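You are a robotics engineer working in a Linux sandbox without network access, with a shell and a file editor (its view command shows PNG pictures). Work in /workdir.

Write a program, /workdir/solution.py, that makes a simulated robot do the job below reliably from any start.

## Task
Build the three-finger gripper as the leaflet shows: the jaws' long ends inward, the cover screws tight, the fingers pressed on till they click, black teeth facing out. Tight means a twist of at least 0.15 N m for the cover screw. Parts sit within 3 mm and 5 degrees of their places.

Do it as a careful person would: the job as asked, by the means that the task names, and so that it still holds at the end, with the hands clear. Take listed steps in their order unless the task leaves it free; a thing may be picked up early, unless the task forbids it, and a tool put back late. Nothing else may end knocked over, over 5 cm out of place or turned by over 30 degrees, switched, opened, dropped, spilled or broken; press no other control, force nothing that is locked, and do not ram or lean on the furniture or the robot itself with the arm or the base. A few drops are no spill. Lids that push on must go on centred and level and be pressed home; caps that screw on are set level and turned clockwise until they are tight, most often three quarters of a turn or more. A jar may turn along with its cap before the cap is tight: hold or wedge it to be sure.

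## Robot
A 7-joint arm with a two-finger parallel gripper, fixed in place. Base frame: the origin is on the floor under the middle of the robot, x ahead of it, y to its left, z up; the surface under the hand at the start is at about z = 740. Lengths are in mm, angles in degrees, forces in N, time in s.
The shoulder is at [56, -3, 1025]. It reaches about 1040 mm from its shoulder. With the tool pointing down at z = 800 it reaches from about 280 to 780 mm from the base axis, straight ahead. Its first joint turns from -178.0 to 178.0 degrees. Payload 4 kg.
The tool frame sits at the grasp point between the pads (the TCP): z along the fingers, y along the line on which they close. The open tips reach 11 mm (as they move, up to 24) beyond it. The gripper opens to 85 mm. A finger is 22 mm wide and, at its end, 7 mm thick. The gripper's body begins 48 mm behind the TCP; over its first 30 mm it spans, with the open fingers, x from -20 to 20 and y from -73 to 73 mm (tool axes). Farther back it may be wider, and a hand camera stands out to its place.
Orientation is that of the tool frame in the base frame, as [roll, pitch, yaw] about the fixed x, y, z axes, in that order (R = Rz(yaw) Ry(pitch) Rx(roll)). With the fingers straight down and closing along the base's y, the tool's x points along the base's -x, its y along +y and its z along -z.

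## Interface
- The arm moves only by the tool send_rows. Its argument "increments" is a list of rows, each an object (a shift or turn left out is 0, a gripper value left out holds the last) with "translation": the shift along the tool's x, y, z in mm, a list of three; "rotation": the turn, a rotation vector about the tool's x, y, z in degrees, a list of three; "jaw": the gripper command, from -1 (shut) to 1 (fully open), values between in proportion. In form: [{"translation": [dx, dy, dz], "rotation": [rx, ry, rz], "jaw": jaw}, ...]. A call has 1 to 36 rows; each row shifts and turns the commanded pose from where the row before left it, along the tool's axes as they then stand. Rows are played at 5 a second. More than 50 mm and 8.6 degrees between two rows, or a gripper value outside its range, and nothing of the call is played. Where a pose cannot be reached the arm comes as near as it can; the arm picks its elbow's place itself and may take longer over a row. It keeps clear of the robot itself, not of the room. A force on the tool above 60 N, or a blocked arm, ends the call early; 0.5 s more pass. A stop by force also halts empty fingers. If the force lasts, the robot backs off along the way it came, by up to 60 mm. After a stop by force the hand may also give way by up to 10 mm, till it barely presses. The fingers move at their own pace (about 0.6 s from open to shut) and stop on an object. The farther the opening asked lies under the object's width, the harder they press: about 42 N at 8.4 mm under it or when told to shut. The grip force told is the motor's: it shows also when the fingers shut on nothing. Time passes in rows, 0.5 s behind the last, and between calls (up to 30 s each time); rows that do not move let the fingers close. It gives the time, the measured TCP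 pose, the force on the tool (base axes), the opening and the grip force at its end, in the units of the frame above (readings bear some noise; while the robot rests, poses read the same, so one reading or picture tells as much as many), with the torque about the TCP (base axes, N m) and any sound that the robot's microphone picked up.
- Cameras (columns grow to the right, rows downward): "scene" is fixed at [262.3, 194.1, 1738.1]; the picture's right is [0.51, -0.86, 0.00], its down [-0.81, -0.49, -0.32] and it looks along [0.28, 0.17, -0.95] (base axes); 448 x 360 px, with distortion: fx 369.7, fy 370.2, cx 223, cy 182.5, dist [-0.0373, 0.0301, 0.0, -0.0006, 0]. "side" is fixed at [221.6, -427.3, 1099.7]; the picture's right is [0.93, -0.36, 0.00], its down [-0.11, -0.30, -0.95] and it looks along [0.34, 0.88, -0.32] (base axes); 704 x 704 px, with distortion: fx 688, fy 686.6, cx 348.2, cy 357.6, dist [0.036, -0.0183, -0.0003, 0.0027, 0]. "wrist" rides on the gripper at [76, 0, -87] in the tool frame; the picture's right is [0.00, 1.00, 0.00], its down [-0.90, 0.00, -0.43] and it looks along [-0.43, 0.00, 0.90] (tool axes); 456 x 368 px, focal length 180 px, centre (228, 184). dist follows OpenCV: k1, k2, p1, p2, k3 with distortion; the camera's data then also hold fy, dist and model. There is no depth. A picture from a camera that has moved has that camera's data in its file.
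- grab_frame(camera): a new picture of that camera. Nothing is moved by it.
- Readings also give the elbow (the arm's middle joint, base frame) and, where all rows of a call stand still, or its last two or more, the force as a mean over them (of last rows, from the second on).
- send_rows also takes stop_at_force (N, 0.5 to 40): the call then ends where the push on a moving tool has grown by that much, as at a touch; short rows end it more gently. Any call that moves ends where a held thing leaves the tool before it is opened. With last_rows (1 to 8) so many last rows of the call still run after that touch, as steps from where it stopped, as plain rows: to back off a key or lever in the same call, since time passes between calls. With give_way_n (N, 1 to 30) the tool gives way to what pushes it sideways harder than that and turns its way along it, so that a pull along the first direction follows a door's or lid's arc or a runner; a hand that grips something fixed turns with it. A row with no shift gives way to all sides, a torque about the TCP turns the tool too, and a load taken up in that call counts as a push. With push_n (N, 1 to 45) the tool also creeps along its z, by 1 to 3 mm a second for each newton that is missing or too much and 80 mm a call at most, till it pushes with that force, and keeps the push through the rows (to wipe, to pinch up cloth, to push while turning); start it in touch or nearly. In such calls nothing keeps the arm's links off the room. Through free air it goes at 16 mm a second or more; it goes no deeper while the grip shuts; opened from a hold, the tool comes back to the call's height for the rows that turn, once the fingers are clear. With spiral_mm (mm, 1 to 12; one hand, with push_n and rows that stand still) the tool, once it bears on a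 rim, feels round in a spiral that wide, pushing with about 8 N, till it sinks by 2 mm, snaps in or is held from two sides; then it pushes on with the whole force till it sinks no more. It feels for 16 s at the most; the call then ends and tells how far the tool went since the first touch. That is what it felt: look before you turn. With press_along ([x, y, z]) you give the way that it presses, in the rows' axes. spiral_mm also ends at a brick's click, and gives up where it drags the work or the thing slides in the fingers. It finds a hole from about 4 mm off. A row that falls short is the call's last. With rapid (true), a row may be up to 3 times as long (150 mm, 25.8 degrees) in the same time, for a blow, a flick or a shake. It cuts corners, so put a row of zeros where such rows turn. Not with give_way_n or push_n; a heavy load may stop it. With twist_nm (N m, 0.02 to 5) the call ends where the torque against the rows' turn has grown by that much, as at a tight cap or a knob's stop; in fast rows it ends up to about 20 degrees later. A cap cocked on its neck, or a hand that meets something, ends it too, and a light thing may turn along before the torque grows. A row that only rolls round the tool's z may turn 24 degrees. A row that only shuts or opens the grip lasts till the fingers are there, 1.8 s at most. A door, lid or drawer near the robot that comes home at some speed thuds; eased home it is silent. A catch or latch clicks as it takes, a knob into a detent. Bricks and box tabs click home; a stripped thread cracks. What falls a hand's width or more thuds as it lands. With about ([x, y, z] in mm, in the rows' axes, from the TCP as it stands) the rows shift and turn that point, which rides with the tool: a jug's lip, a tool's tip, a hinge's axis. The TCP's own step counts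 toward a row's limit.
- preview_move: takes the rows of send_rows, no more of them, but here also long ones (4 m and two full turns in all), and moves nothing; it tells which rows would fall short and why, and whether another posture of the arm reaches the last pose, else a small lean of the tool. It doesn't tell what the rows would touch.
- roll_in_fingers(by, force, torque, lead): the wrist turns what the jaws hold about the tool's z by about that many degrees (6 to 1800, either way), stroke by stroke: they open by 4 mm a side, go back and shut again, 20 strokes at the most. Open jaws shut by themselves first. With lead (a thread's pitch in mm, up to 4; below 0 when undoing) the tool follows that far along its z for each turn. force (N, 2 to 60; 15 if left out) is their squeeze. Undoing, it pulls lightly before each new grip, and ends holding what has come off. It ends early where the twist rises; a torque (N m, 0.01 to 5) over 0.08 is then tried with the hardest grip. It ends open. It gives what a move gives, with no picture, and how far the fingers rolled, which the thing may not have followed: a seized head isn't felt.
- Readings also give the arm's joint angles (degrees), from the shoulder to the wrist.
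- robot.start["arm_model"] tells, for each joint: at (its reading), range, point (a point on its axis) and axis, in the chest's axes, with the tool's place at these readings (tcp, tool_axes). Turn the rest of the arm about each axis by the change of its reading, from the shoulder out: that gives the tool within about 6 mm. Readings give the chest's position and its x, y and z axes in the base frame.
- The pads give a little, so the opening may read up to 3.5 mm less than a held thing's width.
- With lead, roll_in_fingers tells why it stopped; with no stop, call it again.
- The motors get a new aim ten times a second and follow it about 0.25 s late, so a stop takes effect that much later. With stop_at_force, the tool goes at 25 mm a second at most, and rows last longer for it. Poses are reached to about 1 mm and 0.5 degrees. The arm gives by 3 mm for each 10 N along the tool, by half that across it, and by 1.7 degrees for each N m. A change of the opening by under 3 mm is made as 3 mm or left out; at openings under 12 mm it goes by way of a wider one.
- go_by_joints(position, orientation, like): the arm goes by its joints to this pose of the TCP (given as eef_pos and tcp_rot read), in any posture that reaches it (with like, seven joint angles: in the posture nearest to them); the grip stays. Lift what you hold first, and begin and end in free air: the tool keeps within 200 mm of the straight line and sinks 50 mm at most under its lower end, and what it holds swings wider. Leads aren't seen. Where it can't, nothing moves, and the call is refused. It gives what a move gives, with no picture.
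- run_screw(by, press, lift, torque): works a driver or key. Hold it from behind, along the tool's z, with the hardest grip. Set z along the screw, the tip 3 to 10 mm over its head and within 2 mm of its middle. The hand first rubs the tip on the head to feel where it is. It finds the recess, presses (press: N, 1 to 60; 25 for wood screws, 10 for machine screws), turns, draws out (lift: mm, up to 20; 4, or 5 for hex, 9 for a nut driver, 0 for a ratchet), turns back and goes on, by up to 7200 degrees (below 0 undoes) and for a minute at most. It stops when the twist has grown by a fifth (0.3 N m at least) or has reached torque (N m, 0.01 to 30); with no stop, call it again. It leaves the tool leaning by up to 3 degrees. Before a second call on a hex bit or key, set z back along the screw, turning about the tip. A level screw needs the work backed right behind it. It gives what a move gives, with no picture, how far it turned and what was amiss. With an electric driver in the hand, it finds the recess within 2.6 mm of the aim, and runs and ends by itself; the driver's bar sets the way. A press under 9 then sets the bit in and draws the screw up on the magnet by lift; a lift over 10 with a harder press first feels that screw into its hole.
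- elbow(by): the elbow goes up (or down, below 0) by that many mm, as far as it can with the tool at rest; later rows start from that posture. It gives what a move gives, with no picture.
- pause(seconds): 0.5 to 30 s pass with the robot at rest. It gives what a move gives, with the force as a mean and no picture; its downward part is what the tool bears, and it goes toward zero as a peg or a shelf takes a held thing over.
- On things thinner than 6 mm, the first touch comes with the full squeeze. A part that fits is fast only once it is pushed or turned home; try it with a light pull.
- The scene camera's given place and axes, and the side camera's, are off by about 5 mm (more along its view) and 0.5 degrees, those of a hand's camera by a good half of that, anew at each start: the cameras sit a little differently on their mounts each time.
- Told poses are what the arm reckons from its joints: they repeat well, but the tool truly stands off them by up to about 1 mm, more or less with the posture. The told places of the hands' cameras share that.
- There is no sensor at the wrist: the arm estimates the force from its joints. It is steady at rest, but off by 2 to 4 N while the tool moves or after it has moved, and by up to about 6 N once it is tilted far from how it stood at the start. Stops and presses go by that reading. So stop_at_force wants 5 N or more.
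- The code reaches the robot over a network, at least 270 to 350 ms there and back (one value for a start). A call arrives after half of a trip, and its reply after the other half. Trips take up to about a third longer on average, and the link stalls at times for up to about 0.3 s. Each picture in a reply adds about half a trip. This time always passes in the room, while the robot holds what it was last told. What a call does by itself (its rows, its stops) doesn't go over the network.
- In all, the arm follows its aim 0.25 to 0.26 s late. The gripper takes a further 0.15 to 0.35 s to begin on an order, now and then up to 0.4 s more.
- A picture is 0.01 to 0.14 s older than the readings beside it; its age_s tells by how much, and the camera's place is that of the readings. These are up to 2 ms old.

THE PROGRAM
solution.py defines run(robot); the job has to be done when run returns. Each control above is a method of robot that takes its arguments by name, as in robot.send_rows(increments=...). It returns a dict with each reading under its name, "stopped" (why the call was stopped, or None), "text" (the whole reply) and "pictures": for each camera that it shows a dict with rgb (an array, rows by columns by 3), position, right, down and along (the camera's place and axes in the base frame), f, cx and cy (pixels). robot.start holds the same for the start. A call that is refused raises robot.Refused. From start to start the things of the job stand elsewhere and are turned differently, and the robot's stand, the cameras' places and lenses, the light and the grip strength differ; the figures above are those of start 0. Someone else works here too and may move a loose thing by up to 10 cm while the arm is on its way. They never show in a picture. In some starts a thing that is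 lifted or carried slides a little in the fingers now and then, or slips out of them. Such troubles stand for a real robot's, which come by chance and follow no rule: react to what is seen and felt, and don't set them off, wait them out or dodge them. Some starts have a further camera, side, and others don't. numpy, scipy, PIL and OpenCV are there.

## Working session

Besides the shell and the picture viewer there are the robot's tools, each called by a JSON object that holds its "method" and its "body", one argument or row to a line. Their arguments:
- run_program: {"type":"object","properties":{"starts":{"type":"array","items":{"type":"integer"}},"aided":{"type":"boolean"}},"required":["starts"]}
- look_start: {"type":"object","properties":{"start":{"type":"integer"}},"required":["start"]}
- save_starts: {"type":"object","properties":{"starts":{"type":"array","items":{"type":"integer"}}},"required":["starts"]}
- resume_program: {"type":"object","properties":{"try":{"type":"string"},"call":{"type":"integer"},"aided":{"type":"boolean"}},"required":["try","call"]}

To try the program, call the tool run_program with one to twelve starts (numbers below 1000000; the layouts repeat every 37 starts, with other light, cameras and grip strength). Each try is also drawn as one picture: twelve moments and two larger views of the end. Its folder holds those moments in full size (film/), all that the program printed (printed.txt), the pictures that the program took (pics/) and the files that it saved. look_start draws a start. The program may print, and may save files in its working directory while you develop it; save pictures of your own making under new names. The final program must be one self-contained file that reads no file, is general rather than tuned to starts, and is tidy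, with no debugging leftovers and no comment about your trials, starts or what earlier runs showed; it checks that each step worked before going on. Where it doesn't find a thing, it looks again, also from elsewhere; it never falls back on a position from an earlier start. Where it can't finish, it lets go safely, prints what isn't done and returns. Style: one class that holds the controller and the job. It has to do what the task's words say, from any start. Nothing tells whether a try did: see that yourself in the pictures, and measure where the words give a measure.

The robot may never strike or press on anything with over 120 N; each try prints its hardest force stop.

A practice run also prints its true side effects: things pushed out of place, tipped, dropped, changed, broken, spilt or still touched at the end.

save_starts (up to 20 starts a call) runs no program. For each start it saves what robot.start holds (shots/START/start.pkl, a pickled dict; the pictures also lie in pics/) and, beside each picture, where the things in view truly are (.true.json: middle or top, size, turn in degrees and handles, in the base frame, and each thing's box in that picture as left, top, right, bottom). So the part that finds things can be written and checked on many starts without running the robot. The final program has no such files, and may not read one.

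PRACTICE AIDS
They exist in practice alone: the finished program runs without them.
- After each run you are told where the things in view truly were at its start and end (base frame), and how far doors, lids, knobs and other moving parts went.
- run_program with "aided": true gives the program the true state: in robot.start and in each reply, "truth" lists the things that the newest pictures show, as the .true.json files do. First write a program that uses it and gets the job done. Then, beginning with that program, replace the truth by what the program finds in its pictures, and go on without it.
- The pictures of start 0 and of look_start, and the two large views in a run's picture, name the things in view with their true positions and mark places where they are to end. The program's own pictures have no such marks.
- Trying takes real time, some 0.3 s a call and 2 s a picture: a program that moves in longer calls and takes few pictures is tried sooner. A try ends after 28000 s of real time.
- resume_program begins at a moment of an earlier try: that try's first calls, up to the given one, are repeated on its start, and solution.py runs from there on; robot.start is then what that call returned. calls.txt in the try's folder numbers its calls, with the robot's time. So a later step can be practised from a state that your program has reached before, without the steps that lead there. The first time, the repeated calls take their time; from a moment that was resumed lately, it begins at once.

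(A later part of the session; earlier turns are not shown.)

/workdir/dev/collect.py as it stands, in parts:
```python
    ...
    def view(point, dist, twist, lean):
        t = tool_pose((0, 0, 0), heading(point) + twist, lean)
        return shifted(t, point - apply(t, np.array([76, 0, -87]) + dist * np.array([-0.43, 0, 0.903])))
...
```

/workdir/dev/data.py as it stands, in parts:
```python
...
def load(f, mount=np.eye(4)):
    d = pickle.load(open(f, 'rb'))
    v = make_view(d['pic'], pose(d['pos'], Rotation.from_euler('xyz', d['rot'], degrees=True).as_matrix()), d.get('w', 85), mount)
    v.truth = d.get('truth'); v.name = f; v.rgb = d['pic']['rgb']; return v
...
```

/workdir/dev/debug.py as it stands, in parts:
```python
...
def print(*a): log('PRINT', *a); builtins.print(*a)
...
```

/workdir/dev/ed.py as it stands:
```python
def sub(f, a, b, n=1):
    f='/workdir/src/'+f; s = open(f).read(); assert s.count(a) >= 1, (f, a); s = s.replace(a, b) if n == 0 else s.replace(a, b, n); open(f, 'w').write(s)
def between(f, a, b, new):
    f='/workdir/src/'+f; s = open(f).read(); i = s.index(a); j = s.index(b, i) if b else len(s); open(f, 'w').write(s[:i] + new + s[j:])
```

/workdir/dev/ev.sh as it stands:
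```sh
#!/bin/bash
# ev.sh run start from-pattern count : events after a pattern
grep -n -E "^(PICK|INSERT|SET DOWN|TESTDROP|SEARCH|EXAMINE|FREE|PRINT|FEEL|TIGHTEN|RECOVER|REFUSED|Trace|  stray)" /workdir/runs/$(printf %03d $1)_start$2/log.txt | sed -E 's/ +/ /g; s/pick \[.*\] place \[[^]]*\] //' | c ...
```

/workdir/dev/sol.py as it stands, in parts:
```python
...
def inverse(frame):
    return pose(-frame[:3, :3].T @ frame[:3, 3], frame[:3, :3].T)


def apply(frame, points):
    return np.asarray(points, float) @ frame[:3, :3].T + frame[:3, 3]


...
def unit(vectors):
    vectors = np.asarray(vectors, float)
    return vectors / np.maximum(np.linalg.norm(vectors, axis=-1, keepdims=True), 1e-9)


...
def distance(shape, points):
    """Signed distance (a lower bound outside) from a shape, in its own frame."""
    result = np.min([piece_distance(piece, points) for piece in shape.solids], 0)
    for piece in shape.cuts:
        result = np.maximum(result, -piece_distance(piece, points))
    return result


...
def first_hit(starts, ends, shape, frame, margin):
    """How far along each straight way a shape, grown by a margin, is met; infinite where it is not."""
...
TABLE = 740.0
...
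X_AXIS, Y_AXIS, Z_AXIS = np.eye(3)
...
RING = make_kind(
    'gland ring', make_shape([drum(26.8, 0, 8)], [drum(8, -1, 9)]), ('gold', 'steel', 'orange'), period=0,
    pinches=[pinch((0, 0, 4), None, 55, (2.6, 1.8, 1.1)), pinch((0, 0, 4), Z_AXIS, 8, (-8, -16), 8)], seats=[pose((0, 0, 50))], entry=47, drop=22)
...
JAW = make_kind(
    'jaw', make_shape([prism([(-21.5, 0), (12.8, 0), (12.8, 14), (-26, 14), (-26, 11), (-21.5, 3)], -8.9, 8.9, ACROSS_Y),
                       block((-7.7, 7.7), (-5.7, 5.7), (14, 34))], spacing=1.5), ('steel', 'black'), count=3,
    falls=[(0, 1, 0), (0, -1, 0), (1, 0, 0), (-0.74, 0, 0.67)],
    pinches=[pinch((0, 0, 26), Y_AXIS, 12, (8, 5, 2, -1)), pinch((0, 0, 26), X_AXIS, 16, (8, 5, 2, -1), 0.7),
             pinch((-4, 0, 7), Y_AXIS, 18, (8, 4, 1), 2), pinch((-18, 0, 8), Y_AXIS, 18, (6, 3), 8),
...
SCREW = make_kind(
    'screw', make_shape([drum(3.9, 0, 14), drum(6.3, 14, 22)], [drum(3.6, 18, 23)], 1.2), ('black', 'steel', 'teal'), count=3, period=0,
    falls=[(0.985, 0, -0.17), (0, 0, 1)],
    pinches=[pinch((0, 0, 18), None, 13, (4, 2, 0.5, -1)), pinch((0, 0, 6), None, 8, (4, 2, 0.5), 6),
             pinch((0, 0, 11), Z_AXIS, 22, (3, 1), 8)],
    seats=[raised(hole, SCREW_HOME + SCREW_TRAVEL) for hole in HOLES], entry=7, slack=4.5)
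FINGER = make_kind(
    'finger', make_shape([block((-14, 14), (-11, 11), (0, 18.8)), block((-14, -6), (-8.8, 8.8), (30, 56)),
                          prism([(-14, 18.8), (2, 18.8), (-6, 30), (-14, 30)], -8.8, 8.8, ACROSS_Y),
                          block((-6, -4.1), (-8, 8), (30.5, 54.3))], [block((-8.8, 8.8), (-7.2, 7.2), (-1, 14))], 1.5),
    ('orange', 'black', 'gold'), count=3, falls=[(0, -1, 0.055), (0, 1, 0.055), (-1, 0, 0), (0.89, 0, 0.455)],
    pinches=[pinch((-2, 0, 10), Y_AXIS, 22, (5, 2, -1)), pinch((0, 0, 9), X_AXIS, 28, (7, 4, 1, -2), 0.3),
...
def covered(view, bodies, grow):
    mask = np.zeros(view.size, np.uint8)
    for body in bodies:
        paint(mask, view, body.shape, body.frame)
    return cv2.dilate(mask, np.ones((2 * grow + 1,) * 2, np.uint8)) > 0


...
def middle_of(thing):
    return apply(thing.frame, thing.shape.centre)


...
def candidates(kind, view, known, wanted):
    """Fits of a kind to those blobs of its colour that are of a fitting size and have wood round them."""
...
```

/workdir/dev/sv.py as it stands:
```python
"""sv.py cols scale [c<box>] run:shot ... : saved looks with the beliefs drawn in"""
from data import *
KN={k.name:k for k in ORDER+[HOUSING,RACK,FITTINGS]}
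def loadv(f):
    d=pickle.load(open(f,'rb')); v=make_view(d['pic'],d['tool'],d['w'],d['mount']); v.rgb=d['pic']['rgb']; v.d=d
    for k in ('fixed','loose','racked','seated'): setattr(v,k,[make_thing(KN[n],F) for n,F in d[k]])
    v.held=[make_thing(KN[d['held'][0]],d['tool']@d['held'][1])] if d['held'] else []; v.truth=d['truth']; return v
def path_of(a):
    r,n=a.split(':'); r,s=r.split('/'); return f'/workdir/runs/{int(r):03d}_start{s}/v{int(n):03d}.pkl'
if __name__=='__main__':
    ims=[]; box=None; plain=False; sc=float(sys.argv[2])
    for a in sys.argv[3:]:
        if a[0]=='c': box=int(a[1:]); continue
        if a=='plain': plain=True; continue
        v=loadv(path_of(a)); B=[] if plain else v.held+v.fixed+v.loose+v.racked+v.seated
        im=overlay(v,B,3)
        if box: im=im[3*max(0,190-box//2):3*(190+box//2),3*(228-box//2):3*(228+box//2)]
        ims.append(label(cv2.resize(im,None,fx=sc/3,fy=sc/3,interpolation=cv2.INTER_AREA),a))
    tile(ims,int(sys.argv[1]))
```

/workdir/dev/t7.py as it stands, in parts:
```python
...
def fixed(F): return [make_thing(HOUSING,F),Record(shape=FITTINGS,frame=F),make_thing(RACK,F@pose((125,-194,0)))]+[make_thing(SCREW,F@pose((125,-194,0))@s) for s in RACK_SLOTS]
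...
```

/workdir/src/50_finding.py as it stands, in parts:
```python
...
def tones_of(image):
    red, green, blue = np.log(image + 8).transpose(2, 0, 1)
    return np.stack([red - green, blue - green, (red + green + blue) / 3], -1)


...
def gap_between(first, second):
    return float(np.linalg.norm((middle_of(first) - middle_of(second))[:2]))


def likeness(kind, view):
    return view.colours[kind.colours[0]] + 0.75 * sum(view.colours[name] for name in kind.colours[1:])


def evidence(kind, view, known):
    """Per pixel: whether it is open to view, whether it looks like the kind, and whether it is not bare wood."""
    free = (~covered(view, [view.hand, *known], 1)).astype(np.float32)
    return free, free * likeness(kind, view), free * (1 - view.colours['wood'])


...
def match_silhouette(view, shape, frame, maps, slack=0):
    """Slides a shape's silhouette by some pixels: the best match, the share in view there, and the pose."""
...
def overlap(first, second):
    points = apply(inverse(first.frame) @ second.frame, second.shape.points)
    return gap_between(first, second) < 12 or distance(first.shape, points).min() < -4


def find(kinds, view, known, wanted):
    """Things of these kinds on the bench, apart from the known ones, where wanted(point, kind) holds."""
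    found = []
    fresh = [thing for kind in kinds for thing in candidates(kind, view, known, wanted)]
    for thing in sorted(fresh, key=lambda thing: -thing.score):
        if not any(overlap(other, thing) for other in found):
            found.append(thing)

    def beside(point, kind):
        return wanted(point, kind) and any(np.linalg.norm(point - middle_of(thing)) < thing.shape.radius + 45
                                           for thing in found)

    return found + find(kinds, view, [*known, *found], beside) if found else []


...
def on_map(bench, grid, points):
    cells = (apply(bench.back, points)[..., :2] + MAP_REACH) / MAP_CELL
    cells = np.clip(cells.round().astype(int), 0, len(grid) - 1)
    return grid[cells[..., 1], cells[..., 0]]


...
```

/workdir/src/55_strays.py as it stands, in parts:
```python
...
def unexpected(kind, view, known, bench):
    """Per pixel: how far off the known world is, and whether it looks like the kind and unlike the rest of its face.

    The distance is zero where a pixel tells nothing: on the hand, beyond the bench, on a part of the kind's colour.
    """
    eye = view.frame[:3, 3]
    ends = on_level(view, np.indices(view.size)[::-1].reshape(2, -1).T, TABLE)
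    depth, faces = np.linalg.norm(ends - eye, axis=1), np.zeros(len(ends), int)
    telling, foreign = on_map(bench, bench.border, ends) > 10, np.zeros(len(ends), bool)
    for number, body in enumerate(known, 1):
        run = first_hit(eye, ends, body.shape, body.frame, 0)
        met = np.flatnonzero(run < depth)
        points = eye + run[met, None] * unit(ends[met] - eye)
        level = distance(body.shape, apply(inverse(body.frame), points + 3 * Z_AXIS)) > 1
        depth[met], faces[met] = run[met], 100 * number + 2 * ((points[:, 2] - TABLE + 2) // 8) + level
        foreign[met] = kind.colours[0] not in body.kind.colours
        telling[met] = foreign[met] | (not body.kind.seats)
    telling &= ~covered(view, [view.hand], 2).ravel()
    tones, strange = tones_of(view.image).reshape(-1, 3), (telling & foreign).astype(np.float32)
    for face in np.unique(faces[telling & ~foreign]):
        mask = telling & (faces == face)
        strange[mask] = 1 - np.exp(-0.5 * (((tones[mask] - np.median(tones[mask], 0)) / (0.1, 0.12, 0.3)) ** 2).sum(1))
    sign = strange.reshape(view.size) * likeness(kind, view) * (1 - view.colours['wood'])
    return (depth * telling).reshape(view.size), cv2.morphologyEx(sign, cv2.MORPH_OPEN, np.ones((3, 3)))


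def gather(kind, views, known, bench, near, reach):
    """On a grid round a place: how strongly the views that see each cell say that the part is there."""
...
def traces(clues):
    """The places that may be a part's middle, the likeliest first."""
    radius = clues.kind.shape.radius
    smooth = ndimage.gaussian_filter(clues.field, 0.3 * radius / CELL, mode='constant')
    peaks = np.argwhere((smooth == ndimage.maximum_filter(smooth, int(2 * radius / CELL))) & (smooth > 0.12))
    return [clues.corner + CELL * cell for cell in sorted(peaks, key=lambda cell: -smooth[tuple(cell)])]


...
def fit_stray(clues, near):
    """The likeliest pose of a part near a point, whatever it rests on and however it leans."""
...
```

View /workdir/view/a.png

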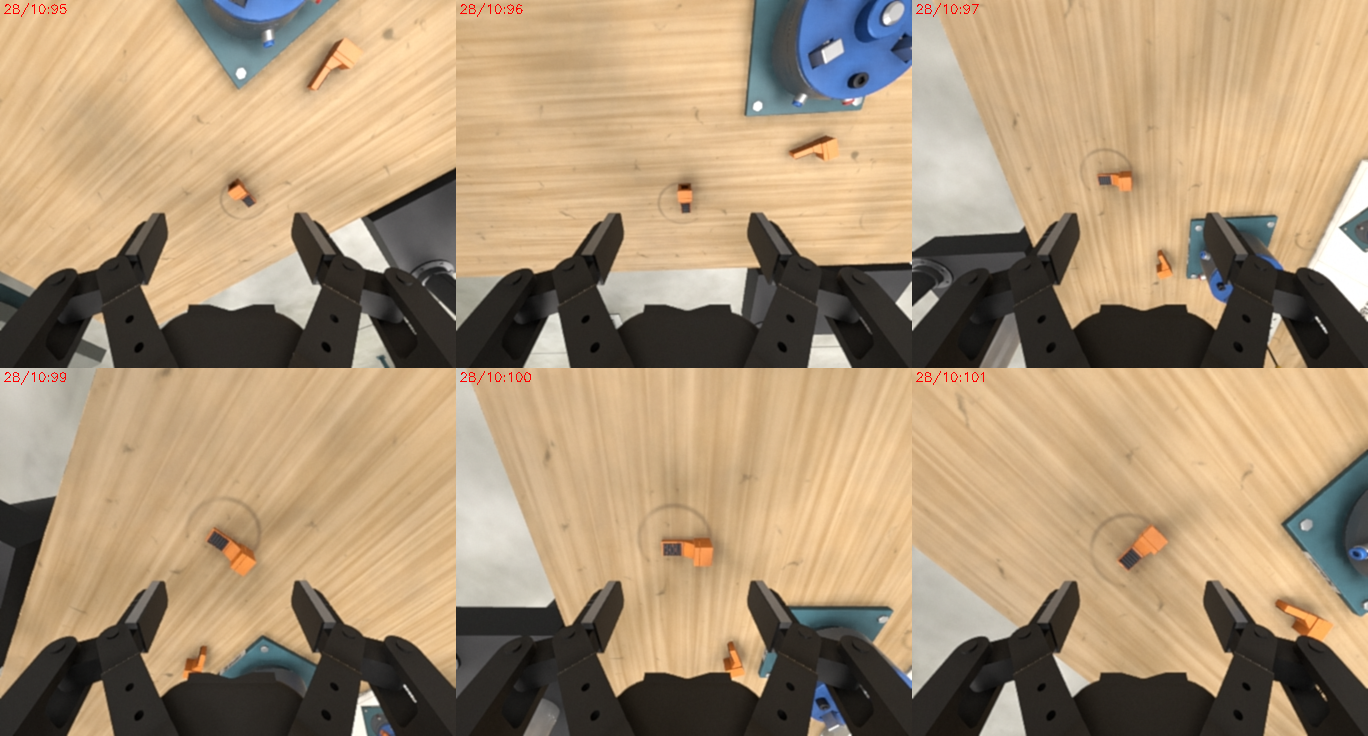

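```bash
cd /workdir/dev && cat data.py | head -60; cat s6.py | head -40; cat > t1.py <<'E'
from sv import *
for n in (95,96,97,98,99,100,101,102,103):
    v=loadv(path_of(f'28/10:{n}'))
    print(n,[ (x.kind.name, middle_of(x).round()) for x in v.loose])
    known=v.fixed+v.seated+v.racked
    for t in candidates(FINGER,v,known,lambda p,k:np.linalg.norm(p[:2]-(367,368))<60):
        print('   ',middle_of(t).round(1),t.frame[2,:3].round(2),round(t.score,2),round(t.match,2))
E
python3 t1.py
```

```text
import sys, glob, pickle, os
sys.path.insert(0, '/workdir/dev')
from sol import *
np.set_printoptions(precision=2, suppress=True, linewidth=170)
RUNS = sorted(glob.glob('/workdir/runs/013_*') + glob.glob('/workdir/runs/014_*'))
def load(f, mount=np.eye(4)):
    d = pickle.load(open(f, 'rb'))
    v = make_view(d['pic'], pose(d['pos'], Rotation.from_euler('xyz', d['rot'], degrees=True).as_matrix()), d.get('w', 85), mount)
    v.truth = d.get('truth'); v.name = f; v.rgb = d['pic']['rgb']; return v
def overlay(v, bodies, sc=4, box=None, at=None, blockers=None):
    im = cv2.resize(v.rgb[:, :, ::-1], None, fx=sc, fy=sc, interpolation=cv2.INTER_CUBIC); allp = []
    for b in bodies:
        p, d = seen_edges(v, b.shape, b.frame, [o for o in (bodies if blockers is None else blockers) if o is not b]); px = project(v, apply(b.frame, p)); allp.append(px)
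        for q in (px + 0.5) * sc - 0.5: cv2.circle(im, tuple(np.round(q * 8).astype(int)), 6 if sc > 2 else 3, (0, 255, 0), -1, cv2.LINE_AA, 3)
    if box is None: return im
    c = project(v, apply(bodies[0].frame, bodies[0].shape.centre) if at is None else np.array(at, float)).astype(int)
    lo = np.clip(c - box // 2, 0, np.array(v.size[::-1]) - box); hi = lo + box
    return im[lo[1]*sc:hi[1]*sc, lo[0]*sc:hi[0]*sc].copy()
def tile(ims, cols, out='/workdir/view/a.png'):
    h = max(i.shape[0] for i in ims); w = max(i.shape[1] for i in ims)
    ims = [np.pad(i, ((0, h - i.shape[0]), (0, w - i.shape[1]), (0, 0))) for i in ims]
    while len(ims) % cols: ims.append(np.zeros_like(ims[0]))
    cv2.imwrite(out, np.vstack([np.hstack(ims[i:i+cols]) for i in range(0, len(ims), cols)]))
def label(im, text): cv2.putText(im, text, (3, 13), 0, 0.42, (0, 0, 255), 1); return im
from s2 import *
def extra(run,first,kind):
    V=[loadv(f'{run}/v{first+n:03d}.pkl') for n in range(5)]; v=V[0]; bench=Record(**pickle.load(open(f'{run}/bench.dat','rb')))
    known=v.fixed+v.seated+v.racked+[x for x in v.loose]; word=kind.name.split()[-1]
    t=[t for t in V[1].truth if t['name'].split()[-1]==word and t['tilt']>10][0]
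    return kind,V,known,bench,t,v
X={100:('/workdir/runs/023_start13',85,COVER),101:('/workdir/runs/023_start31',132,JAW),102:('/workdir/runs/023_start11',124,SCREW)}
def job(n):
    kind,V,known,bench,t,v=extra(*X[n]) if n in X else setup(CASES[n]); t0=time.time(); c=np.array(t['centre'])
    clues=gather(kind,V,known,bench,c,45+kind.shape.radius); F=[fit_stray(clues,p) for p in traces(clues)[:2]]
    if not F: return n,kind.name,False,0,'no trace'
    x=max(F,key=lambda x:x.score)
    return n,kind.name,bool(good(x,t)),round(x.score,2),f"off {np.linalg.norm(middle_of(x)-c):.1f} t{tilt(x.frame):.0f}/{t['tilt']} other {[round(y.score,2) for y in F if y is not x]} {time.time()-t0:.0f}s"
if __name__=='__main__':
    R=[]
    for r in Pool(2).imap(job,eval(sys.argv[1])):
        R.append(r)
        if not r[2] or r[3]<0.56 or r[0]>=100: print(*r,flush=True)
    print(sum(r[2] for r in R),'of',len(R))
95 [('finger', array([ 463., -110.,  750.])), ('finger', array([440., 173., 750.])), ('finger', array([390., 367., 768.]))]
    [366.9 368.4 754. ] [1. 0. 0.] 0.7 0.83
96 [('finger', array([ 463., -110.,  750.])), ('finger', array([440., 173., 750.])), ('finger', array([390., 367., 768.])), ('finger', array([367., 368., 754.]))]
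    [366.3 368.3 754. ] [1. 0. 0.] 0.69 0.82
97 [('finger', array([ 463., -110.,  750.])), ('finger', array([440., 173., 750.])), ('finger', array([390., 367., 768.])), ('finger', array([366., 368., 754.]))]
    [366.2 367.8 754. ] [1. 0. 0.] 0.73 0.82
98 [('finger', array([ 463., -110.,  750.])), ('finger', array([440., 173., 750.])), ('finger', array([390., 367., 768.])), ('finger', array([366., 368., 754.]))]
    [367.2 368.  754. ] [1. 0. 0.] 0.73 0.89
99 [('finger', array([ 463., -110.,  750.])), ('finger', array([440., 173., 750.])), ('finger', array([390., 367., 768.])), ('finger', array([367., 368., 754.]))]
    [367.1 368.1 754. ] [1. 0. 0.] 0.77 0.88
100 [('finger', array([ 463., -110.,  750.])), ('finger', array([440., 173., 750.])), ('finger', array([390., 367., 768.])), ('finger', array([367., 368., 754.]))]
    [367.  368.2 754. ] [1. 0. 0.] 0.8 0.88
101 [('finger', array([ 463., -110.,  750.])), ('finger', array([440., 173., 750.])), ('finger', array([390., 367., 768.])), ('finger', array([367., 368., 754.]))]
    [366.7 367.7 754. ] [1. 0. 0.] 0.74 0.86
102 [('finger', array([ 463., -110.,  750.])), ('finger', array([440., 173., 750.])), ('finger', array([390., 367., 768.])), ('finger', array([367., 368., 754.]))]
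    [367.2 367.7 754. ] [1. 0. 0.] 0.67 0.84
103 [('finger', array([ 463., -110.,  750.])), ('finger', array([440., 173., 750.])), ('finger', array([390., 367., 768.])), ('finger', array([367., 368., 754.]))]
    [366.6 367.9 754. ] [1. 0. 0.] 0.68 0.87
```

```bash
cd /workdir/dev && cat > t1.py <<'E'
from sv import *
for n in range(88,96):
    v=loadv(path_of(f'28/10:{n}'))
    print(n,[ (x.kind.name, middle_of(x).round(), round(x.frame[2,2],2)) for x in v.loose])
E
python3 t1.py; grep -n -E "look (8[5-9]|9[0-3])$|observe (8[5-9]|9)|^PICK|SET DOWN" ../runs/028_start10/log.txt | sed -n '/look 85/,$p' | head -30 | cut -c1-200;  python3 sv.py 3 1 28/10:93 28/10:95 28/10:96 
```

```text
88 [('finger', array([587.,  92., 750.]), np.float64(-0.05)), ('finger', array([ 463., -110.,  750.]), np.float64(-0.05)), ('finger', array([440., 173., 750.]), np.float64(-0.05))]
89 [('finger', array([587.,  92., 750.]), np.float64(-0.05)), ('finger', array([ 463., -110.,  750.]), np.float64(-0.05)), ('finger', array([440., 173., 750.]), np.float64(-0.05))]
90 [('finger', array([587.,  92., 750.]), np.float64(-0.05)), ('finger', array([ 463., -110.,  750.]), np.float64(-0.05)), ('finger', array([440., 173., 750.]), np.float64(-0.05))]
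91 [('finger', array([ 463., -110.,  750.]), np.float64(-0.05)), ('finger', array([440., 173., 750.]), np.float64(-0.05))]
92 [('finger', array([ 463., -110.,  750.]), np.float64(-0.05)), ('finger', array([440., 173., 750.]), np.float64(-0.05))]
93 [('finger', array([ 463., -110.,  750.]), np.float64(-0.05)), ('finger', array([440., 173., 750.]), np.float64(-0.05)), ('finger', array([409., 368., 768.]), np.float64(1.0))]
94 [('finger', array([ 463., -110.,  750.]), np.float64(-0.05)), ('finger', array([440., 173., 750.]), np.float64(-0.05)), ('finger', array([390., 367., 768.]), np.float64(1.0))]
95 [('finger', array([ 463., -110.,  750.]), np.float64(-0.05)), ('finger', array([440., 173., 750.]), np.float64(-0.05)), ('finger', array([390., 367., 768.]), np.float64(1.0))]
632:  look 85
637:  look 86
652:  look 87
760:  look 88
868:  look 89
975:  look 90
976:  observe 90 0.8s ['fing 0.80', 'fing 0.79'] loose 3
978:PICK finger@[587.3  91.5 750.5] y-2 tilt93 score 0.80 standing price 13.5 w28/40/40 pick [  8.7 594.1 766.7  79.6  53.1   0. ] place [ 43.2 561.  768.4  46.8 -40.    0. ] true [587.0, 92.0, 750.0]
984:  look 91
986:SET DOWN
989:  look 92
1001:  look 93
1002:  observe 93 0.8s ['fing 0.76'] loose 4
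1004:PICK finger@[409.4 367.9 768. ] y-0 tilt0 score 0.76 seated price 0.1 w22/34/34 pick [ 42.1 548.9 768.7 -42.1  -0.    0. ] place [ 18.  646.4 846.7 -18.    0.    0. ] true [410.0, 368.0, 768.0] y
1024:  observe 95 0.8s [] loose 4
1028:  observe 96 0.6s [] loose 4
1032:  observe 97 0.6s [] loose 4
1036:  observe 98 0.7s [] loose 4
1186:PICK finger@[704.5 -92.  855.5] y10 tilt70 score 0.31 standing price 9.8 w22/34/34 pick [ -7.3 714.2 868.8   9.1  29.9  -4.6] place [-25.1 583.8 768.9 -49.9 -40.   -0. ] true [464.0, -109.0, 750.
1194:SET DOWN
1254:PICK finger@[ 520.8 -216.2  765.9] y101 tilt57 score 0.32 standing price 9.9 w22/34/34 pick [-23.3 569.1 781.3 -57.5  16.5  -1.7] place [-25.6 582.5 768.9 -64.4 -40.    0. ] true [464.0, -109.0, 
1262:SET DOWN
1329:PICK finger@[ 487.1 -277.3  758.2] y-49 tilt84 score 0.40 standing price 14.4 w22/34/34 pick [-29.6 562.3 772.  -61.7  43.4  -9.8] place [-31.  559.9 768.9 -44.  -40.   -0. ] true [464.0, -109.0,
1337:SET DOWN
1399:PICK finger@[ 480.5 -284.1  773.3] y62 tilt137 score 0.31 standing price 30.2 w22/34/34 pick [-29.8 559.  798.3 129.  -55.6  19.3] place [-32.6 555.8 767.4  92.1  58.6  16.3] true [464.0, -109.0,
1407:SET DOWN
1474:PICK finger@[ 468.2 -272.2  770. ] y50 tilt136 score 0.36 standing price 25.2 w22/34/34 pick [-29.5 545.  790.1 -71.9  65.4 -22. ] place [-28.2 561.3 768.9  51.8 -48.3  -7.3] true [464.0, -109.0,
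1482:SET DOWN
1548:PICK finger@[ 475.8 -280.2  771.2] y-129 tilt131 score 0.32 standing price 23.1 w22/34/34 pick [ -31.2  552.8  793.4 -117.   -60.3  -13.2] place [-32.2 556.4 764.5 109.9  60.1  -3. ] true [464.0,
1556:SET DOWN
```

View /workdir/view/a.png

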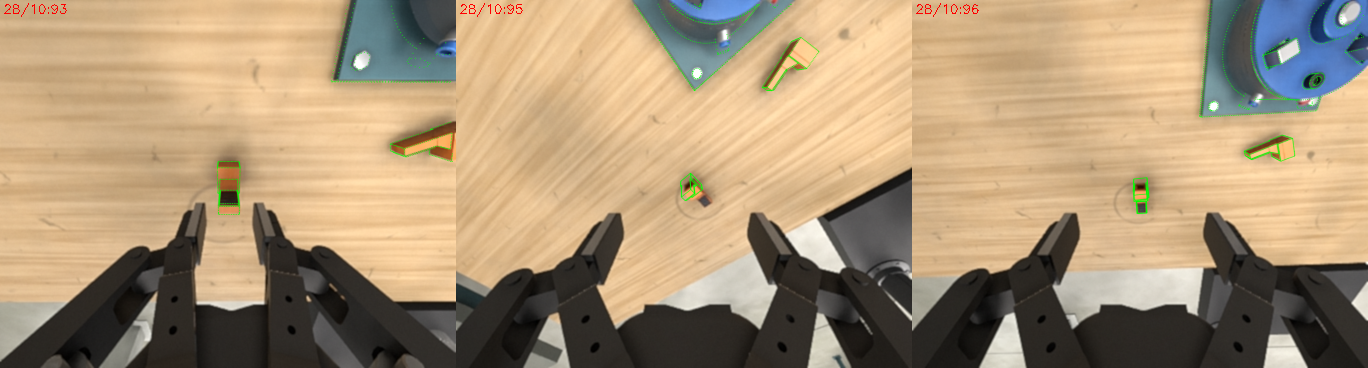

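```bash
cd /workdir/dev && grep -h "grip pick" ../runs/02[358]_*/log.txt | awk '{print $4, $0}' | sort -n | head -40 | sed -E 's/ +/ /g' | cut -c1-190; grep -h "grip pick" ../runs/02[358]_*/log.txt | wc -l; cat s2.py | head -50
```

```text
0.00 grip pick sup 0.00 shift [ 0.3 0. -0.7] turn [0. 0. 0.] jaw@[ 623.8 -157.9 757.3] y-123 tilt0 true [624.0, -158.0, 757.0] y-123.0 tilt0 err[-0.2 0.1 0.3]
0.00 grip pick sup 0.00 shift [-0.1 0. -0. ] turn [0. 0. 0.] jaw@[637.3 -46.7 757.2] y35 tilt0 true [637.0, -47.0, 757.0] y36.0 tilt0 err[0.3 0.3 0.2]
0.00 grip pick sup 0.00 shift [0.4 0. 0.2] turn [0. 0. 0.] screw@[521.1 50.6 760.6] y66 tilt175 true [522.0, 50.0, 761.0] y-148.0 tilt180 err[-0.9 0.6 -0.4]
0.10 grip pick sup 0.10 shift [ 0.3 0. -0.2] turn [0. 0. 0.] finger@[ 521.3 -216.1 765.9] y101 tilt57 true [464.0, -109.0, 750.0] y-63.0 tilt93 err[ 57.3 -107.1 15.9]
0.10 grip pick sup 0.10 shift [-0.3 0. -0.2] turn [0. 0. 0.] jaw@[ 650.8 -136.1 757. ] y-24 tilt0 true [652.0, -136.0, 757.0] y-24.0 tilt0 err[-1.2 -0.1 -0. ]
0.13 grip pick sup 0.13 shift [-0.5 0. -0.2] turn [0. 0. 0.] cone@[514.6 319.9 757.8] y136 tilt2 true [515.0, 320.0, 757.0] y-113.0 tilt0 err[-0.4 -0.1 0.8]
0.17 grip pick sup 0.17 shift [ 0.2 0. -0. ] turn [0. 0. 0.] finger@[ 486.4 -277.2 758.7] y-50 tilt84 true [464.0, -109.0, 750.0] y-63.0 tilt93 err[ 22.4 -168.2 8.7]
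0.19 grip pick sup 0.19 shift [ 0.3 0. -0.2] turn [0. 0. 0.] finger@[ 473.6 -307.2 769.9] y166 tilt49 true [464.0, -109.0, 750.0] y-63.0 tilt93 err[ 9.6 -198.2 19.9]
0.19 grip pick sup 0.19 shift [ 0.5 0. -0.5] turn [0. 0. 0.] finger@[ 476.1 -280.6 772.2] y-129 tilt131 true [464.0, -109.0, 750.0] y-63.0 tilt93 err[ 12.1 -171.6 22.2]
0.19 grip pick sup 0.19 shift [-0.5 0. 0.5] turn [0. 0. 0.] finger@[ 469. -272.6 770.2] y50 tilt136 true [464.0, -109.0, 750.0] y-63.0 tilt93 err[ 5. -163.6 20.2]
0.21 grip pick sup 0.21 shift [ 0.3 0. -0.1] turn [0. 0. 0.] screw@[ 556.5 -428.4 754.2] y87 tilt70 true [557.0, -429.0, 756.0] y-43.0 tilt76 err[-0.5 0.6 -1.8]
0.22 grip pick sup 0.22 shift [0.1 0. 0.4] turn [0. 0. 0.] cone@[623.5 219.8 816. ] y-130 tilt39 true [625.0, 223.0, 816.0] y135.0 tilt44 err[-1.5 -3.2 -0. ]
0.23 grip pick sup 0.23 shift [-0.2 0. -0.2] turn [0. 0. 0.] finger@[ 475.1 -308.2 760.2] y-42 tilt80 true [464.0, -109.0, 750.0] y-63.0 tilt93 err[ 11.1 -199.2 10.2]
0.24 grip pick sup 0.24 shift [-1. 0. 0.2] turn [0. 0. 0.] finger@[704.1 -91.2 855.4] y10 tilt70 true [464.0, -109.0, 750.0] y-63.0 tilt93 err[240.1 17.8 105.4]
0.26 grip pick sup 0.26 shift [0.7 0. 0.5] turn [0. 0. 0.] jaw@[481.6 297. 756.2] y102 tilt0 true [482.0, 297.0, 757.0] y102.0 tilt0 err[-0.4 -0. -0.8]
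0.28 grip pick sup 0.28 shift [ 0. 0. -0.6] turn [0. 0. 0.] screw@[750. 57.5 774.3] y-135 tilt0 true [750.0, 56.0, 773.0] y-104.0 tilt0 err[-0. 1.5 1.3]
0.28 grip pick sup 0.28 shift [0.2 0. 0.3] turn [0. 0. 0.] finger@[ 480.5 -284.2 774.8] y73 tilt136 true [464.0, -109.0, 750.0] y-63.0 tilt93 err[ 16.5 -175.2 24.8]
0.30 grip pick sup 0.30 shift [ 1.5 -0.2 -0.6] turn [ 0. -0. -0.] screw@[ 700.7 -130.7 774.2] y120 tilt0 true [700.0, -130.0, 773.0] y-90.0 tilt0 err[ 0.7 -0.7 1.2]
0.30 grip pick sup 0.30 shift [-0.4 0.5 0.6] turn [ 0. 0. -0.] screw@[ 524.5 -537.9 772.3] y165 tilt0 true [524.0, -537.0, 773.0] y-135.0 tilt1 err[ 0.5 -0.9 -0.7]
0.31 grip pick sup 0.31 shift [-0.7 -0. 1. ] turn [0. 0. 0.] jaw@[543.1 239.5 811.7] y-56 tilt172 true [544.0, 239.0, 829.0] y125.0 tilt0 err[ -0.9 0.5 -17.3]
0.32 grip pick sup 0.32 shift [ 1.5 -0. -0.3] turn [ 0. 0. -0.] screw@[702.7 -93.5 774.6] y-180 tilt0 true [701.0, -93.0, 773.0] y-90.0 tilt0 err[ 1.7 -0.5 1.6]
0.32 grip pick sup 0.32 shift [-0.1 0.3 -0.1] turn [ 0. 0. -0.] piston@[508.4 -75.2 757.8] y58 tilt107 true [509.0, -74.0, 756.0] y-40.0 tilt109 err[-0.6 -1.2 1.8]
0.32 grip pick sup 0.32 shift [-0.7 0.5 -0.1] turn [-0. -0. -0.2] cone@[565.9 209.6 816.9] y-59 tilt92 true [566.0, 211.0, 816.0] y34.0 tilt90 err[-0.1 -1.4 0.9]
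0.33 grip pick sup 0.33 shift [-0.3 -0.1 -0.5] turn [ 0. 0. -0.2] piston@[571.5 362.7 757.6] y-98 tilt107 true [571.0, 364.0, 756.0] y60.0 tilt109 err[ 0.5 -1.3 1.6]
0.34 grip pick sup 0.34 shift [ 1.1 0.1 -0.2] turn [ 0. -0. -0.] screw@[701.3 142.1 774.1] y-135 tilt0 true [700.0, 142.0, 773.0] y-104.0 tilt0 err[1.3 0.1 1.1]
0.34 grip pick sup 0.34 shift [ 1.5 0.6 -0.8] turn [-0. 0. -0.] screw@[702.2 105.2 774.5] y-165 tilt0 true [701.0, 106.0, 773.0] y-74.0 tilt0 err[ 1.2 -0.8 1.5]
0.34 grip pick sup 0.34 shift [-0.6 0.6 0.4] turn [ 0. -0. -0.] screw@[666. 112.3 745.6] y69 tilt80 true [666.0, 112.0, 746.0] y-174.0 tilt82 err[ 0. 0.3 -0.4]
0.34 grip pick sup 0.34 shift [-0.6 -0. 0.2] turn [0.5 0. 1. ] screw@[ 212.5 -542.7 745.2] y157 tilt76 true [213.0, -543.0, 746.0] y63.0 tilt78 err[-0.5 0.3 -0.8]
0.35 grip pick sup 0.35 shift [ 0.1 -0.1 1.1] turn [0. 0. 0.] screw@[699.9 6.6 773. ] y-165 tilt0 true [700.0, 6.0, 773.0] y-76.0 tilt1 err[-0.1 0.6 -0. ]
0.35 grip pick sup 0.35 shift [ 0.4 0.2 -0. ] turn [-0. -0. -0.] screw@[700.6 69.7 773.7] y-120 tilt0 true [700.0, 70.0, 773.0] y-90.0 tilt0 err[ 0.6 -0.3 0.7]
0.35 grip pick sup 0.35 shift [ 1.1 0.6 -0.3] turn [-0. 0. 0.] screw@[701.3 -95. 774. ] y180 tilt0 true [700.0, -95.0, 773.0] y-90.0 tilt0 err[ 1.3 -0. 1. ]
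0.35 grip pick sup 0.35 shift [-0.1 0.1 -0.6] turn [-0. -0. 0.] jaw@[ 514.6 -315.7 828.8] y75 tilt0 true [515.0, -315.0, 829.0] y75.0 tilt1 err[-0.4 -0.7 -0.2]
0.36 grip pick sup 0.36 shift [ 0.1 -0.2 0.1] turn [ 0. 0. -0.] screw@[ 499.9 -561.8 773.3] y105 tilt0 true [500.0, -561.0, 773.0] y-135.0 tilt1 err[-0.1 -0.8 0.3]
0.36 grip pick sup 0.36 shift [0. 1.7 0.1] turn [-0.2 -0. -2.5] piston@[ 694.1 -239.8 757.3] y-133 tilt107 true [694.0, -240.0, 756.0] y129.0 tilt109 err[0.1 0.2 1.3]
0.37 grip pick sup 0.37 shift [ 0.5 -0.6 -0.3] turn [ 0. 0. -0.] screw@[700.5 -43.4 774.3] y-180 tilt1 true [700.0, -44.0, 773.0] y-90.0 tilt0 err[0.5 0.6 1.3]
0.37 grip pick sup 0.37 shift [-0. -0.2 0.3] turn [ 0. 0. -0.] screw@[700.3 5.1 772.9] y-165 tilt0 true [700.0, 6.0, 773.0] y-90.0 tilt0 err[ 0.3 -0.9 -0.1]
0.37 grip pick sup 0.37 shift [-0.3 -0.2 -0.1] turn [ 0. 0. -0.] screw@[700.3 6.1 773.3] y180 tilt0 true [700.0, 6.0, 773.0] y-90.0 tilt0 err[0.3 0.1 0.3]
0.38 grip pick sup 0.38 shift [ 0.1 -0. 0.5] turn [ 0. -0. 0.] cone@[402.6 410.3 747.2] y119 tilt180 true [404.0, 408.0, 747.0] y28.0 tilt180 err[-1.4 2.3 0.2]
0.38 grip pick sup 0.38 shift [-0. 0.1 0.5] turn [-0. -0. -0.] cone@[424.5 429.5 747.1] y134 tilt180 true [427.0, 427.0, 747.0] y100.0 tilt180 err[-2.5 2.5 0.1]
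0.38 grip pick sup 0.38 shift [-0.5 -0. 0.2] turn [ 0. -0. -0.] screw@[566.5 110.9 744.9] y76 tilt73 true [567.0, 110.0, 745.0] y154.0 tilt77 err[-0.5 0.9 -0.1]
725
from sv import *
import time
from multiprocessing import Pool
CASES=[(r.rsplit('/',1)[0],i,c) for r in sorted(glob.glob('/workdir/runs/022_*/cases.dat')) for i,c in enumerate(pickle.load(open(r,'rb')))]
def setup(case,nums=range(4,9)):
    run,i,c=case; V=[loadv(f'{run}/v{c["first"]+n:03d}.pkl') for n in nums]; v=loadv(f'{run}/v{c["first"]:03d}.pkl')
    bench=Record(**pickle.load(open(f'{run}/bench.dat','rb')))
    known=v.fixed+[make_thing(FITTINGS,v.fixed[0].frame)]+v.seated+v.racked+v.loose
    return KN[c['kind']],V,known,bench,c['truth'],v
def tilt(f): return np.degrees(np.arccos(np.clip(f[2,2],-1,1)))
def good(x,t):
    k=x.kind; dt=abs(tilt(x.frame)-t['tilt'])
    if k is RING: dt=min(dt,abs(180-tilt(x.frame)-t['tilt']))
    dy=abs(wrap(heading(x.frame[:3,0])-t['yaw']+30*(k is COVER),k.period)) if k.period and abs(x.frame[2,0])<0.8 else 0
    return np.linalg.norm(middle_of(x)-t['centre'])<2.8 and dt<7 and dy<10
def name(case): return f"{case[0].split('start')[1]}/{case[1]} {case[2]['kind'][:4]}"
def job(n):
    case=CASES[n]; kind,V,known,bench,t,v=setup(case); t0=time.time()
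    c=np.array(t['centre']); H=v.fixed[0].frame[:3,3]; rank=None
    if np.abs(c-H)[:2].max()<140:
        P=traces(gather(kind,setup(case,range(4))[1],known,bench,H,150)); rank=([i for i,p in enumerate(P) if np.linalg.norm(p-c)<kind.shape.radius]+[99])[0]
    clues=gather(kind,V,known,bench,c,30+kind.shape.radius); P=traces(clues) or [c+99]; p=min(P,key=lambda p:np.linalg.norm(p-c))
    F=fit_stray(clues,p)
    return dict(n=n,name=name(case),t=t,off=np.linalg.norm(p-c),strength=-1 if rank is None else rank,time=time.time()-t0,F=[dict(frame=x.frame,support=x.support,match=x.match,sunk=x.sunk,good=good(x,t)) for x in F])
if __name__=='__main__':
    R=Pool(2).map(job,eval(sys.argv[1]) if len(sys.argv)>1 else range(len(CASES)),1); pickle.dump(R,open('s2.pkl','wb'))
```

```bash
cd /workdir/dev && python3 - <<'E'
from ed import *
sub('50_finding.py','''def likeness(kind, view):
    return view.colours[kind.colours[0]] + 0.75 * sum(view.colours[name] for name in kind.colours[1:])
''','''def likeness(kind, view, ignored=()):
    return sum((0.75 if rank else 1) * (name not in ignored) * view.colours[name]
               for rank, name in enumerate(kind.colours))
''')
sub('50_finding.py','''    points = apply(inverse(first.frame) @ second.frame, second.shape.points)
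    return gap_between(first, second) < 12 or distance(first.shape, points).min() < -4
''','''    between = inverse(first.frame) @ second.frame
    return (gap_between(first, second) < 12 or distance(first.shape, apply(between, second.shape.points)).min() < -4
            or (distance(first.shape, apply(between, second.shape.filling)) < 0).mean() > 0.25)
''')
sub('50_finding.py','''        if not any(overlap(other, thing) for other in found):
            found.append(thing)
''','''        in_view = match_silhouette(view, thing.shape, thing.frame, evidence(thing.kind, view, [*known, *found]))[1]
        if in_view > 0.5 and not any(overlap(other, thing) for other in found):
            found.append(thing)
''')
between('55_strays.py','    telling, foreign = on_map','    return (depth * telling)','''    telling, foreign = on_map(bench, bench.border, ends) > 10, np.zeros(len(ends), np.float32)
    for number, body in enumerate(known, 1):
        run = first_hit(eye, ends, body.shape, body.frame, 0)
        met = np.flatnonzero(run < depth)
        points = eye + run[met, None] * unit(ends[met] - eye)
        level = distance(body.shape, apply(inverse(body.frame), points + 3 * Z_AXIS)) > 1
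        depth[met], faces[met] = run[met], 100 * number + 2 * ((points[:, 2] - TABLE + 2) // 8) + level
        foreign[met] = likeness(kind, view, body.kind.colours).ravel()[met]
        telling[met] = kind.colours[0] not in body.kind.colours or not body.kind.seats
    telling &= ~covered(view, [view.hand], 2).ravel()
    tones, strange = tones_of(view.image).reshape(-1, 3), np.zeros(len(ends), np.float32)
    for face in np.unique(faces[telling]):
        mask = telling & (faces == face)
        change = (tones[mask] - np.median(tones[mask], 0)) / (0.1, 0.12, 0.3)
        strange[mask] = 1 - np.exp(-0.5 * (change ** 2).sum(1))
    sign = np.maximum(strange * likeness(kind, view).ravel(), foreign * telling).reshape(view.size)
    sign *= 1 - view.colours['wood']
''')
E
python3 build.py && cat > t1.py <<'E'
from sv import *
run='/workdir/runs/028_start10'; bench=Record(**pickle.load(open(f'{run}/bench.dat','rb')))
V=[loadv(f'{run}/v{n:03d}.pkl') for n in range(124,129)]; v=V[0]
known=v.fixed+v.seated+v.racked+v.loose
for kind in (FINGER,RING,JAW,SCREW):
    c=gather(kind,V,known,bench,np.array([709,-86.6,860]),45+kind.shape.radius); P=traces(c); print(kind.name,P, [round(fit_stray(c,p).score,2) for p in P[:2]])
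v=loadv(path_of('28/10:93')); print([(middle_of(x),x.score) for x in find([FINGER],v,v.fixed+v.seated,lambda p,k:True)])
E
OMP_NUM_THREADS=1 python3 t1.py; (OMP_NUM_THREADS=1 timeout 560 python3 s6.py "list(range(len(CASES)))+[100,101,102]" )
```

```text
1662 lines
finger [] []
gland ring [] []
jaw [] []
screw [array([699.32, -33.28, 785.  ])] [np.float64(0.16)]
[(array([409.36, 367.87, 768.  ]), np.float32(0.7622905))]
12 piston False 0.56 off 3.7 t0/0 other [] 7s
15 jaw False 0.3 off 6.2 t97/75 other [] 32s
17 jaw False 0.16 off 23.6 t130/114 other [] 19s
21 screw False 0.39 off 31.3 t97/23 other [np.float32(0.33)] 21s
30 jaw False 0.19 off 51.1 t131/0 other [np.float32(0.13)] 31s
32 screw False 0.46 off 1.9 t22/0 other [np.float32(0.29)] 19s
33 screw True 0.51 off 0.8 t175/180 other [np.float32(0.36)] 22s
38 screw False 0.65 off 2.3 t84/76 other [np.float64(0.13)] 12s
46 cone True 0.53 off 0.5 t2/0 other [np.float64(0.07)] 17s
51 screw False 0.4 off 32.6 t138/180 other [np.float32(0.35)] 20s
52 screw True 0.53 off 0.9 t75/77 other [np.float32(0.34)] 22s
Still running in the background as job /tmp/bash_jobs.1000/038c3d21b0c8 (pid 9053).
```

```bash
cd /workdir/dev && grep -n "does not go home" ../runs/02[358]_*/log.txt | cut -c1-120; n=$(grep -n "does not go home" ../runs/028_start36/log.txt | head -1 | cut -d: -f1); sed -n "$((n-22)),$((n))p" ../runs/028_start36/log.txt | sed -E 's/ +/ /g' | cut -c1-260
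```

```text
../runs/028_start23/log.txt:770:PRINT Setback: the jaw does not go home.
../runs/028_start36/log.txt:466:PRINT Setback: the jaw does not go home.
../runs/028_start36/log.txt:558:PRINT Setback: the jaw does not go home.
 #310 t666 send4 [755. 74.9 827.4] [-44.7 -0.1 0. ] F [ 0.5 0.6 -0.9] w 24.5 q [ 4. 32. 81. -44.] 
PICK jaw@[749.7 78.7 757. ] y-39 tilt0 score 0.86 seated price 1.6 w12/24/24 pick [ 5.6 758.5 781.8 -44.6 -0. -0. ] place [ 22.1 665.6 839.8 -22. -0.1 -0. ] true [750.0, 78.0, 757.0] y-39.0 tilt0 err[-0.3 0.7 0. ]
 #311 t669 send5 {'stop_at_force': 16} [754.4 75. 795.5] [-44.7 0.4 0.1] F [ 1.2 1.4 -0.6] w 24.5 q [ 4. 35. 76. -44.] 
 #312 t670 send4 {'stop_at_force': 12} [754.7 74.2 786.2] [-45.1 -0.1 0. ] F [ 0.3 2.3 -1.1] w 24.5 q [ 4. 35. 76. -44.] 
 #313 t672 send4 {'stop_at_force': 9.5} [755.2 74.3 781.2] [-44.6 -0.1 -0. ] F [ 1. 2.7 -0.2] w 24.5 q [ 4. 35. 76. -44.] 
 #314 t674 send2 [755.3 74.2 781.6] [-44.1 -0.1 0.1] F [ 1. 3.1 -0.2] w 11.9 q [ 4. 35. 76. -43.] 
 #315 t675 send1 [755.3 74.3 781.6] [-44.1 -0.1 0.1] F [ 1. 3. -0.1] w 11.9 q [ 4. 35. 76. -43.] 
 look 61
 grip pick sup 0.77 shift [-0.1 -0. -0.6] turn [-0. 0. 0.] jaw@[750. 78.6 757.4] y-39 tilt0 true [750.0, 78.0, 757.0] y-39.0 tilt0 err[0. 0.6 0.4]
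INSERT jaw [616.7 250.4 797.9] tool [616.8 250.5 839.1]
 #317 t680 send19 [617.6 251.4 892.3] [-22.4 -0. -0. ] F [-0.6 0. -2.9] w 11.9 q [ -4. 60. 71. -26.] 
 #318 t681 send1 [617.8 251.3 892.5] [-22.4 -0. -0. ] F [-0.4 -0.1 -3. ] w 11.9 q [ -4. 60. 71. -26.] 
 look 62
 grip check sup 0.72 0.76 0.79 0.20 0.31 0.30 shift [ 0. -0.1 0. ] turn [ 0. 0. -0.] jaw@[611.1 251.4 868.3] y-0 tilt0 true [611.0, 251.0, 868.0] y0.0 tilt0 err[0.1 0.4 0.3]
 refit housing [-0.5 -0.1 0. -0.1] sup 0.71 len 1042
 #320 t684 send4 {'stop_at_force': 16} [616.5 249.8 869.4] [-21.9 -0. 0. ] F [ 1.4 0.8 -1.6] w 11.9 q [ -4. 63. 68. -26.] 
 #321 t686 send4 {'stop_at_force': 12} [616.2 250.8 858.6] [-21.9 -0. 0. ] F [ 1.1 0.5 -2.5] w 11.9 q [ -4. 64. 66. -26.] 
 #322 t687 send4 {'stop_at_force': 9.5} [615.5 250.3 855.2] [-21.9 -0. 0. ] F [ 0.5 0.7 -1.7] w 11.9 q [ -4. 64. 66. -26.] 
 #323 t690 send8 {'stop_at_force': 7} [616.7 249.9 846.5] [-22.2 -0.3 0.1] F [ 1.8 1.3 -1.4] w 11.9 q [ -4. 64. 65. -26.] 
 #324 t692 send5 {'stop_at_force': 7} [617.1 250.2 842.6] [-22.2 -0.3 0.1] F [ 1.9 -0.7 0.4] w 11.9 q [ -4. 64. 65. -26.] stopped in row 5: the force on the tool changed by as much a 
 #325 t694 send5 {'stop_at_force': 9} [617.2 250.4 842.4] [-22.2 0.1 0. ] F [ 1.6 -1.5 6.6] w 11.9 q [ -4. 65. 64. -26.] 
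 #326 t710 send8 {'push_n': 10, 'spiral_mm': 4} [617.6 249.3 841.8] [-22.2 0.2 0.5] F [3.1 6.2 6.2] w 11.9 q [ -4. 65. 64. -26.] {'the tool went since the first touch': [0.8, -1.1, -0.7]}
PRINT Setback: the jaw does not go home.
```

```bash
cd /workdir/dev && W=200 ./ev.sh 28 36 | awk -F: '$1<640' | tail -32;  cat > t1.py <<'E'
from sv import *
import sys
for a in sys.argv[1:]:
    v=loadv(path_of(a)); print(a, v.fixed[0].frame[:3,3])
    for t in v.truth:
        if any(w in t['name'] for w in ('jaw','cone','ring','piston')): print('   ',t['name'],t['centre'],t['yaw'],t['tilt'])
E
python3 t1.py 28/36:62 28/36:63;  python3 sv.py 3 2 plain c200 28/36:62 28/36:63 28/36:64
```

```text
364:TESTDROP jaw [ 47. -173.2 131.5]
365:PRINT Setback: test drop.
366:RECOVER
368:SEARCH jaw
385:PICK jaw@[645.6 27.2 757. ] y174 tilt0 score 0.90 seated price 0.1 w12/24/24 true [645.0, 27.0, 757.0] y174.0 tilt0 err[0.6 0.2 0. ]
393:INSERT jaw [553.7 213.9 798. ] tool [553.9 214. 839.6]
395:TESTDROP jaw [ 20.4 -105.7 129.1]
396:PRINT Setback: test drop.
397:RECOVER
399:SEARCH jaw
415:PICK jaw@[618.6 72.5 757. ] y-174 tilt0 score 0.89 seated price 0.1 w12/24/24 true [619.0, 72.0, 757.0] y-173.0 tilt0 err[-0.4 0.5 0. ]
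423:INSERT jaw [553.7 213.9 798. ] tool [553.9 214.2 840. ]
445:PICK jaw@[749.7 78.7 757. ] y-39 tilt0 score 0.86 seated price 1.6 w12/24/24 true [750.0, 78.0, 757.0] y-39.0 tilt0 err[-0.3 0.7 0. ]
453:INSERT jaw [616.7 250.4 797.9] tool [616.8 250.5 839.1]
466:PRINT Setback: the jaw does not go home.
467:RECOVER
482:PICK jaw@[389.2 389.2 757. ] y23 tilt0 score 0.82 seated price 0.1 w12/24/24 true [389.0, 389.0, 757.0] y23.0 tilt0 err[0.2 0.2 0. ]
490:INSERT jaw [616.7 250.4 797.9] tool [617.8 250.7 840.3]
492:PRINT Setback: the part slipped out of the fingers.
493:RECOVER
495:SEARCH jaw
507:PICK jaw@[386.4 389.4 757. ] y22 tilt0 score 0.80 seated price 0.1 w12/24/24 true [386.0, 389.0, 757.0] y23.0 tilt0 err[0.4 0.4 0. ]
515:INSERT jaw [616.7 250.4 797.9] tool [616.3 250.2 839.2]
537:PICK jaw@[738.9 217.7 757. ] y-72 tilt0 score 0.82 seated price 5.1 w12/24/24 true [739.0, 217.0, 757.0] y-72.0 tilt0 err[-0.1 0.7 0. ]
545:INSERT jaw [553.6 286.7 798. ] tool [554.5 286.1 840.8]
558:PRINT Setback: the jaw does not go home.
559:RECOVER
574:PICK jaw@[388.8 389.9 757. ] y138 tilt0 score 0.76 seated price 1.0 w12/24/24 true [390.0, 390.0, 757.0] y138.0 tilt0 err[-1.2 -0.1 0. ]
582:INSERT jaw [553.6 286.7 798. ] tool [553.7 286.3 839.4]
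602:PICK cover@[688.7 413. 750. ] y82 tilt0 score 0.83 seated price 3.3 w30/42/38 true [689.0, 413.0, 750.0] y-8.0 tilt0 err[-0.3 -0. 0. ]
610:INSERT cover [574.7 250.4 812. ] tool [572.7 246.7 844.9]
632:PICK screw@[699.9 92.7 773. ] y0 tilt0 score 0.96 seated price 1.0 w13/25/25 true [700.0, 92.0, 773.0] y-90.0 tilt0 err[-0.1 0.7 0. ]
28/36:62 [574.57 250.34 740.  ]
    gripper piston [575.0, 250.0, 804.0] -117.0 0
    bronze gland ring [575.0, 250.0, 794.0] 83.0 0
    wedge cone [576.0, 251.0, 804.0] -37.0 0
    base jaw [611.0, 251.0, 868.0] 0.0 0
    base jaw [739.0, 217.0, 757.0] -72.0 0
    base jaw [557.0, 220.0, 815.0] -120.0 0
28/36:63 [574.57 250.34 740.  ]
    gripper piston [574.0, 250.0, 804.0] -118.0 0
    bronze gland ring [575.0, 250.0, 794.0] 83.0 0
    wedge cone [574.0, 250.0, 804.0] -36.0 0
    base jaw [389.0, 389.0, 757.0] 23.0 0
    base jaw [739.0, 217.0, 757.0] -72.0 0
    base jaw [557.0, 220.0, 815.0] -120.0 0
```

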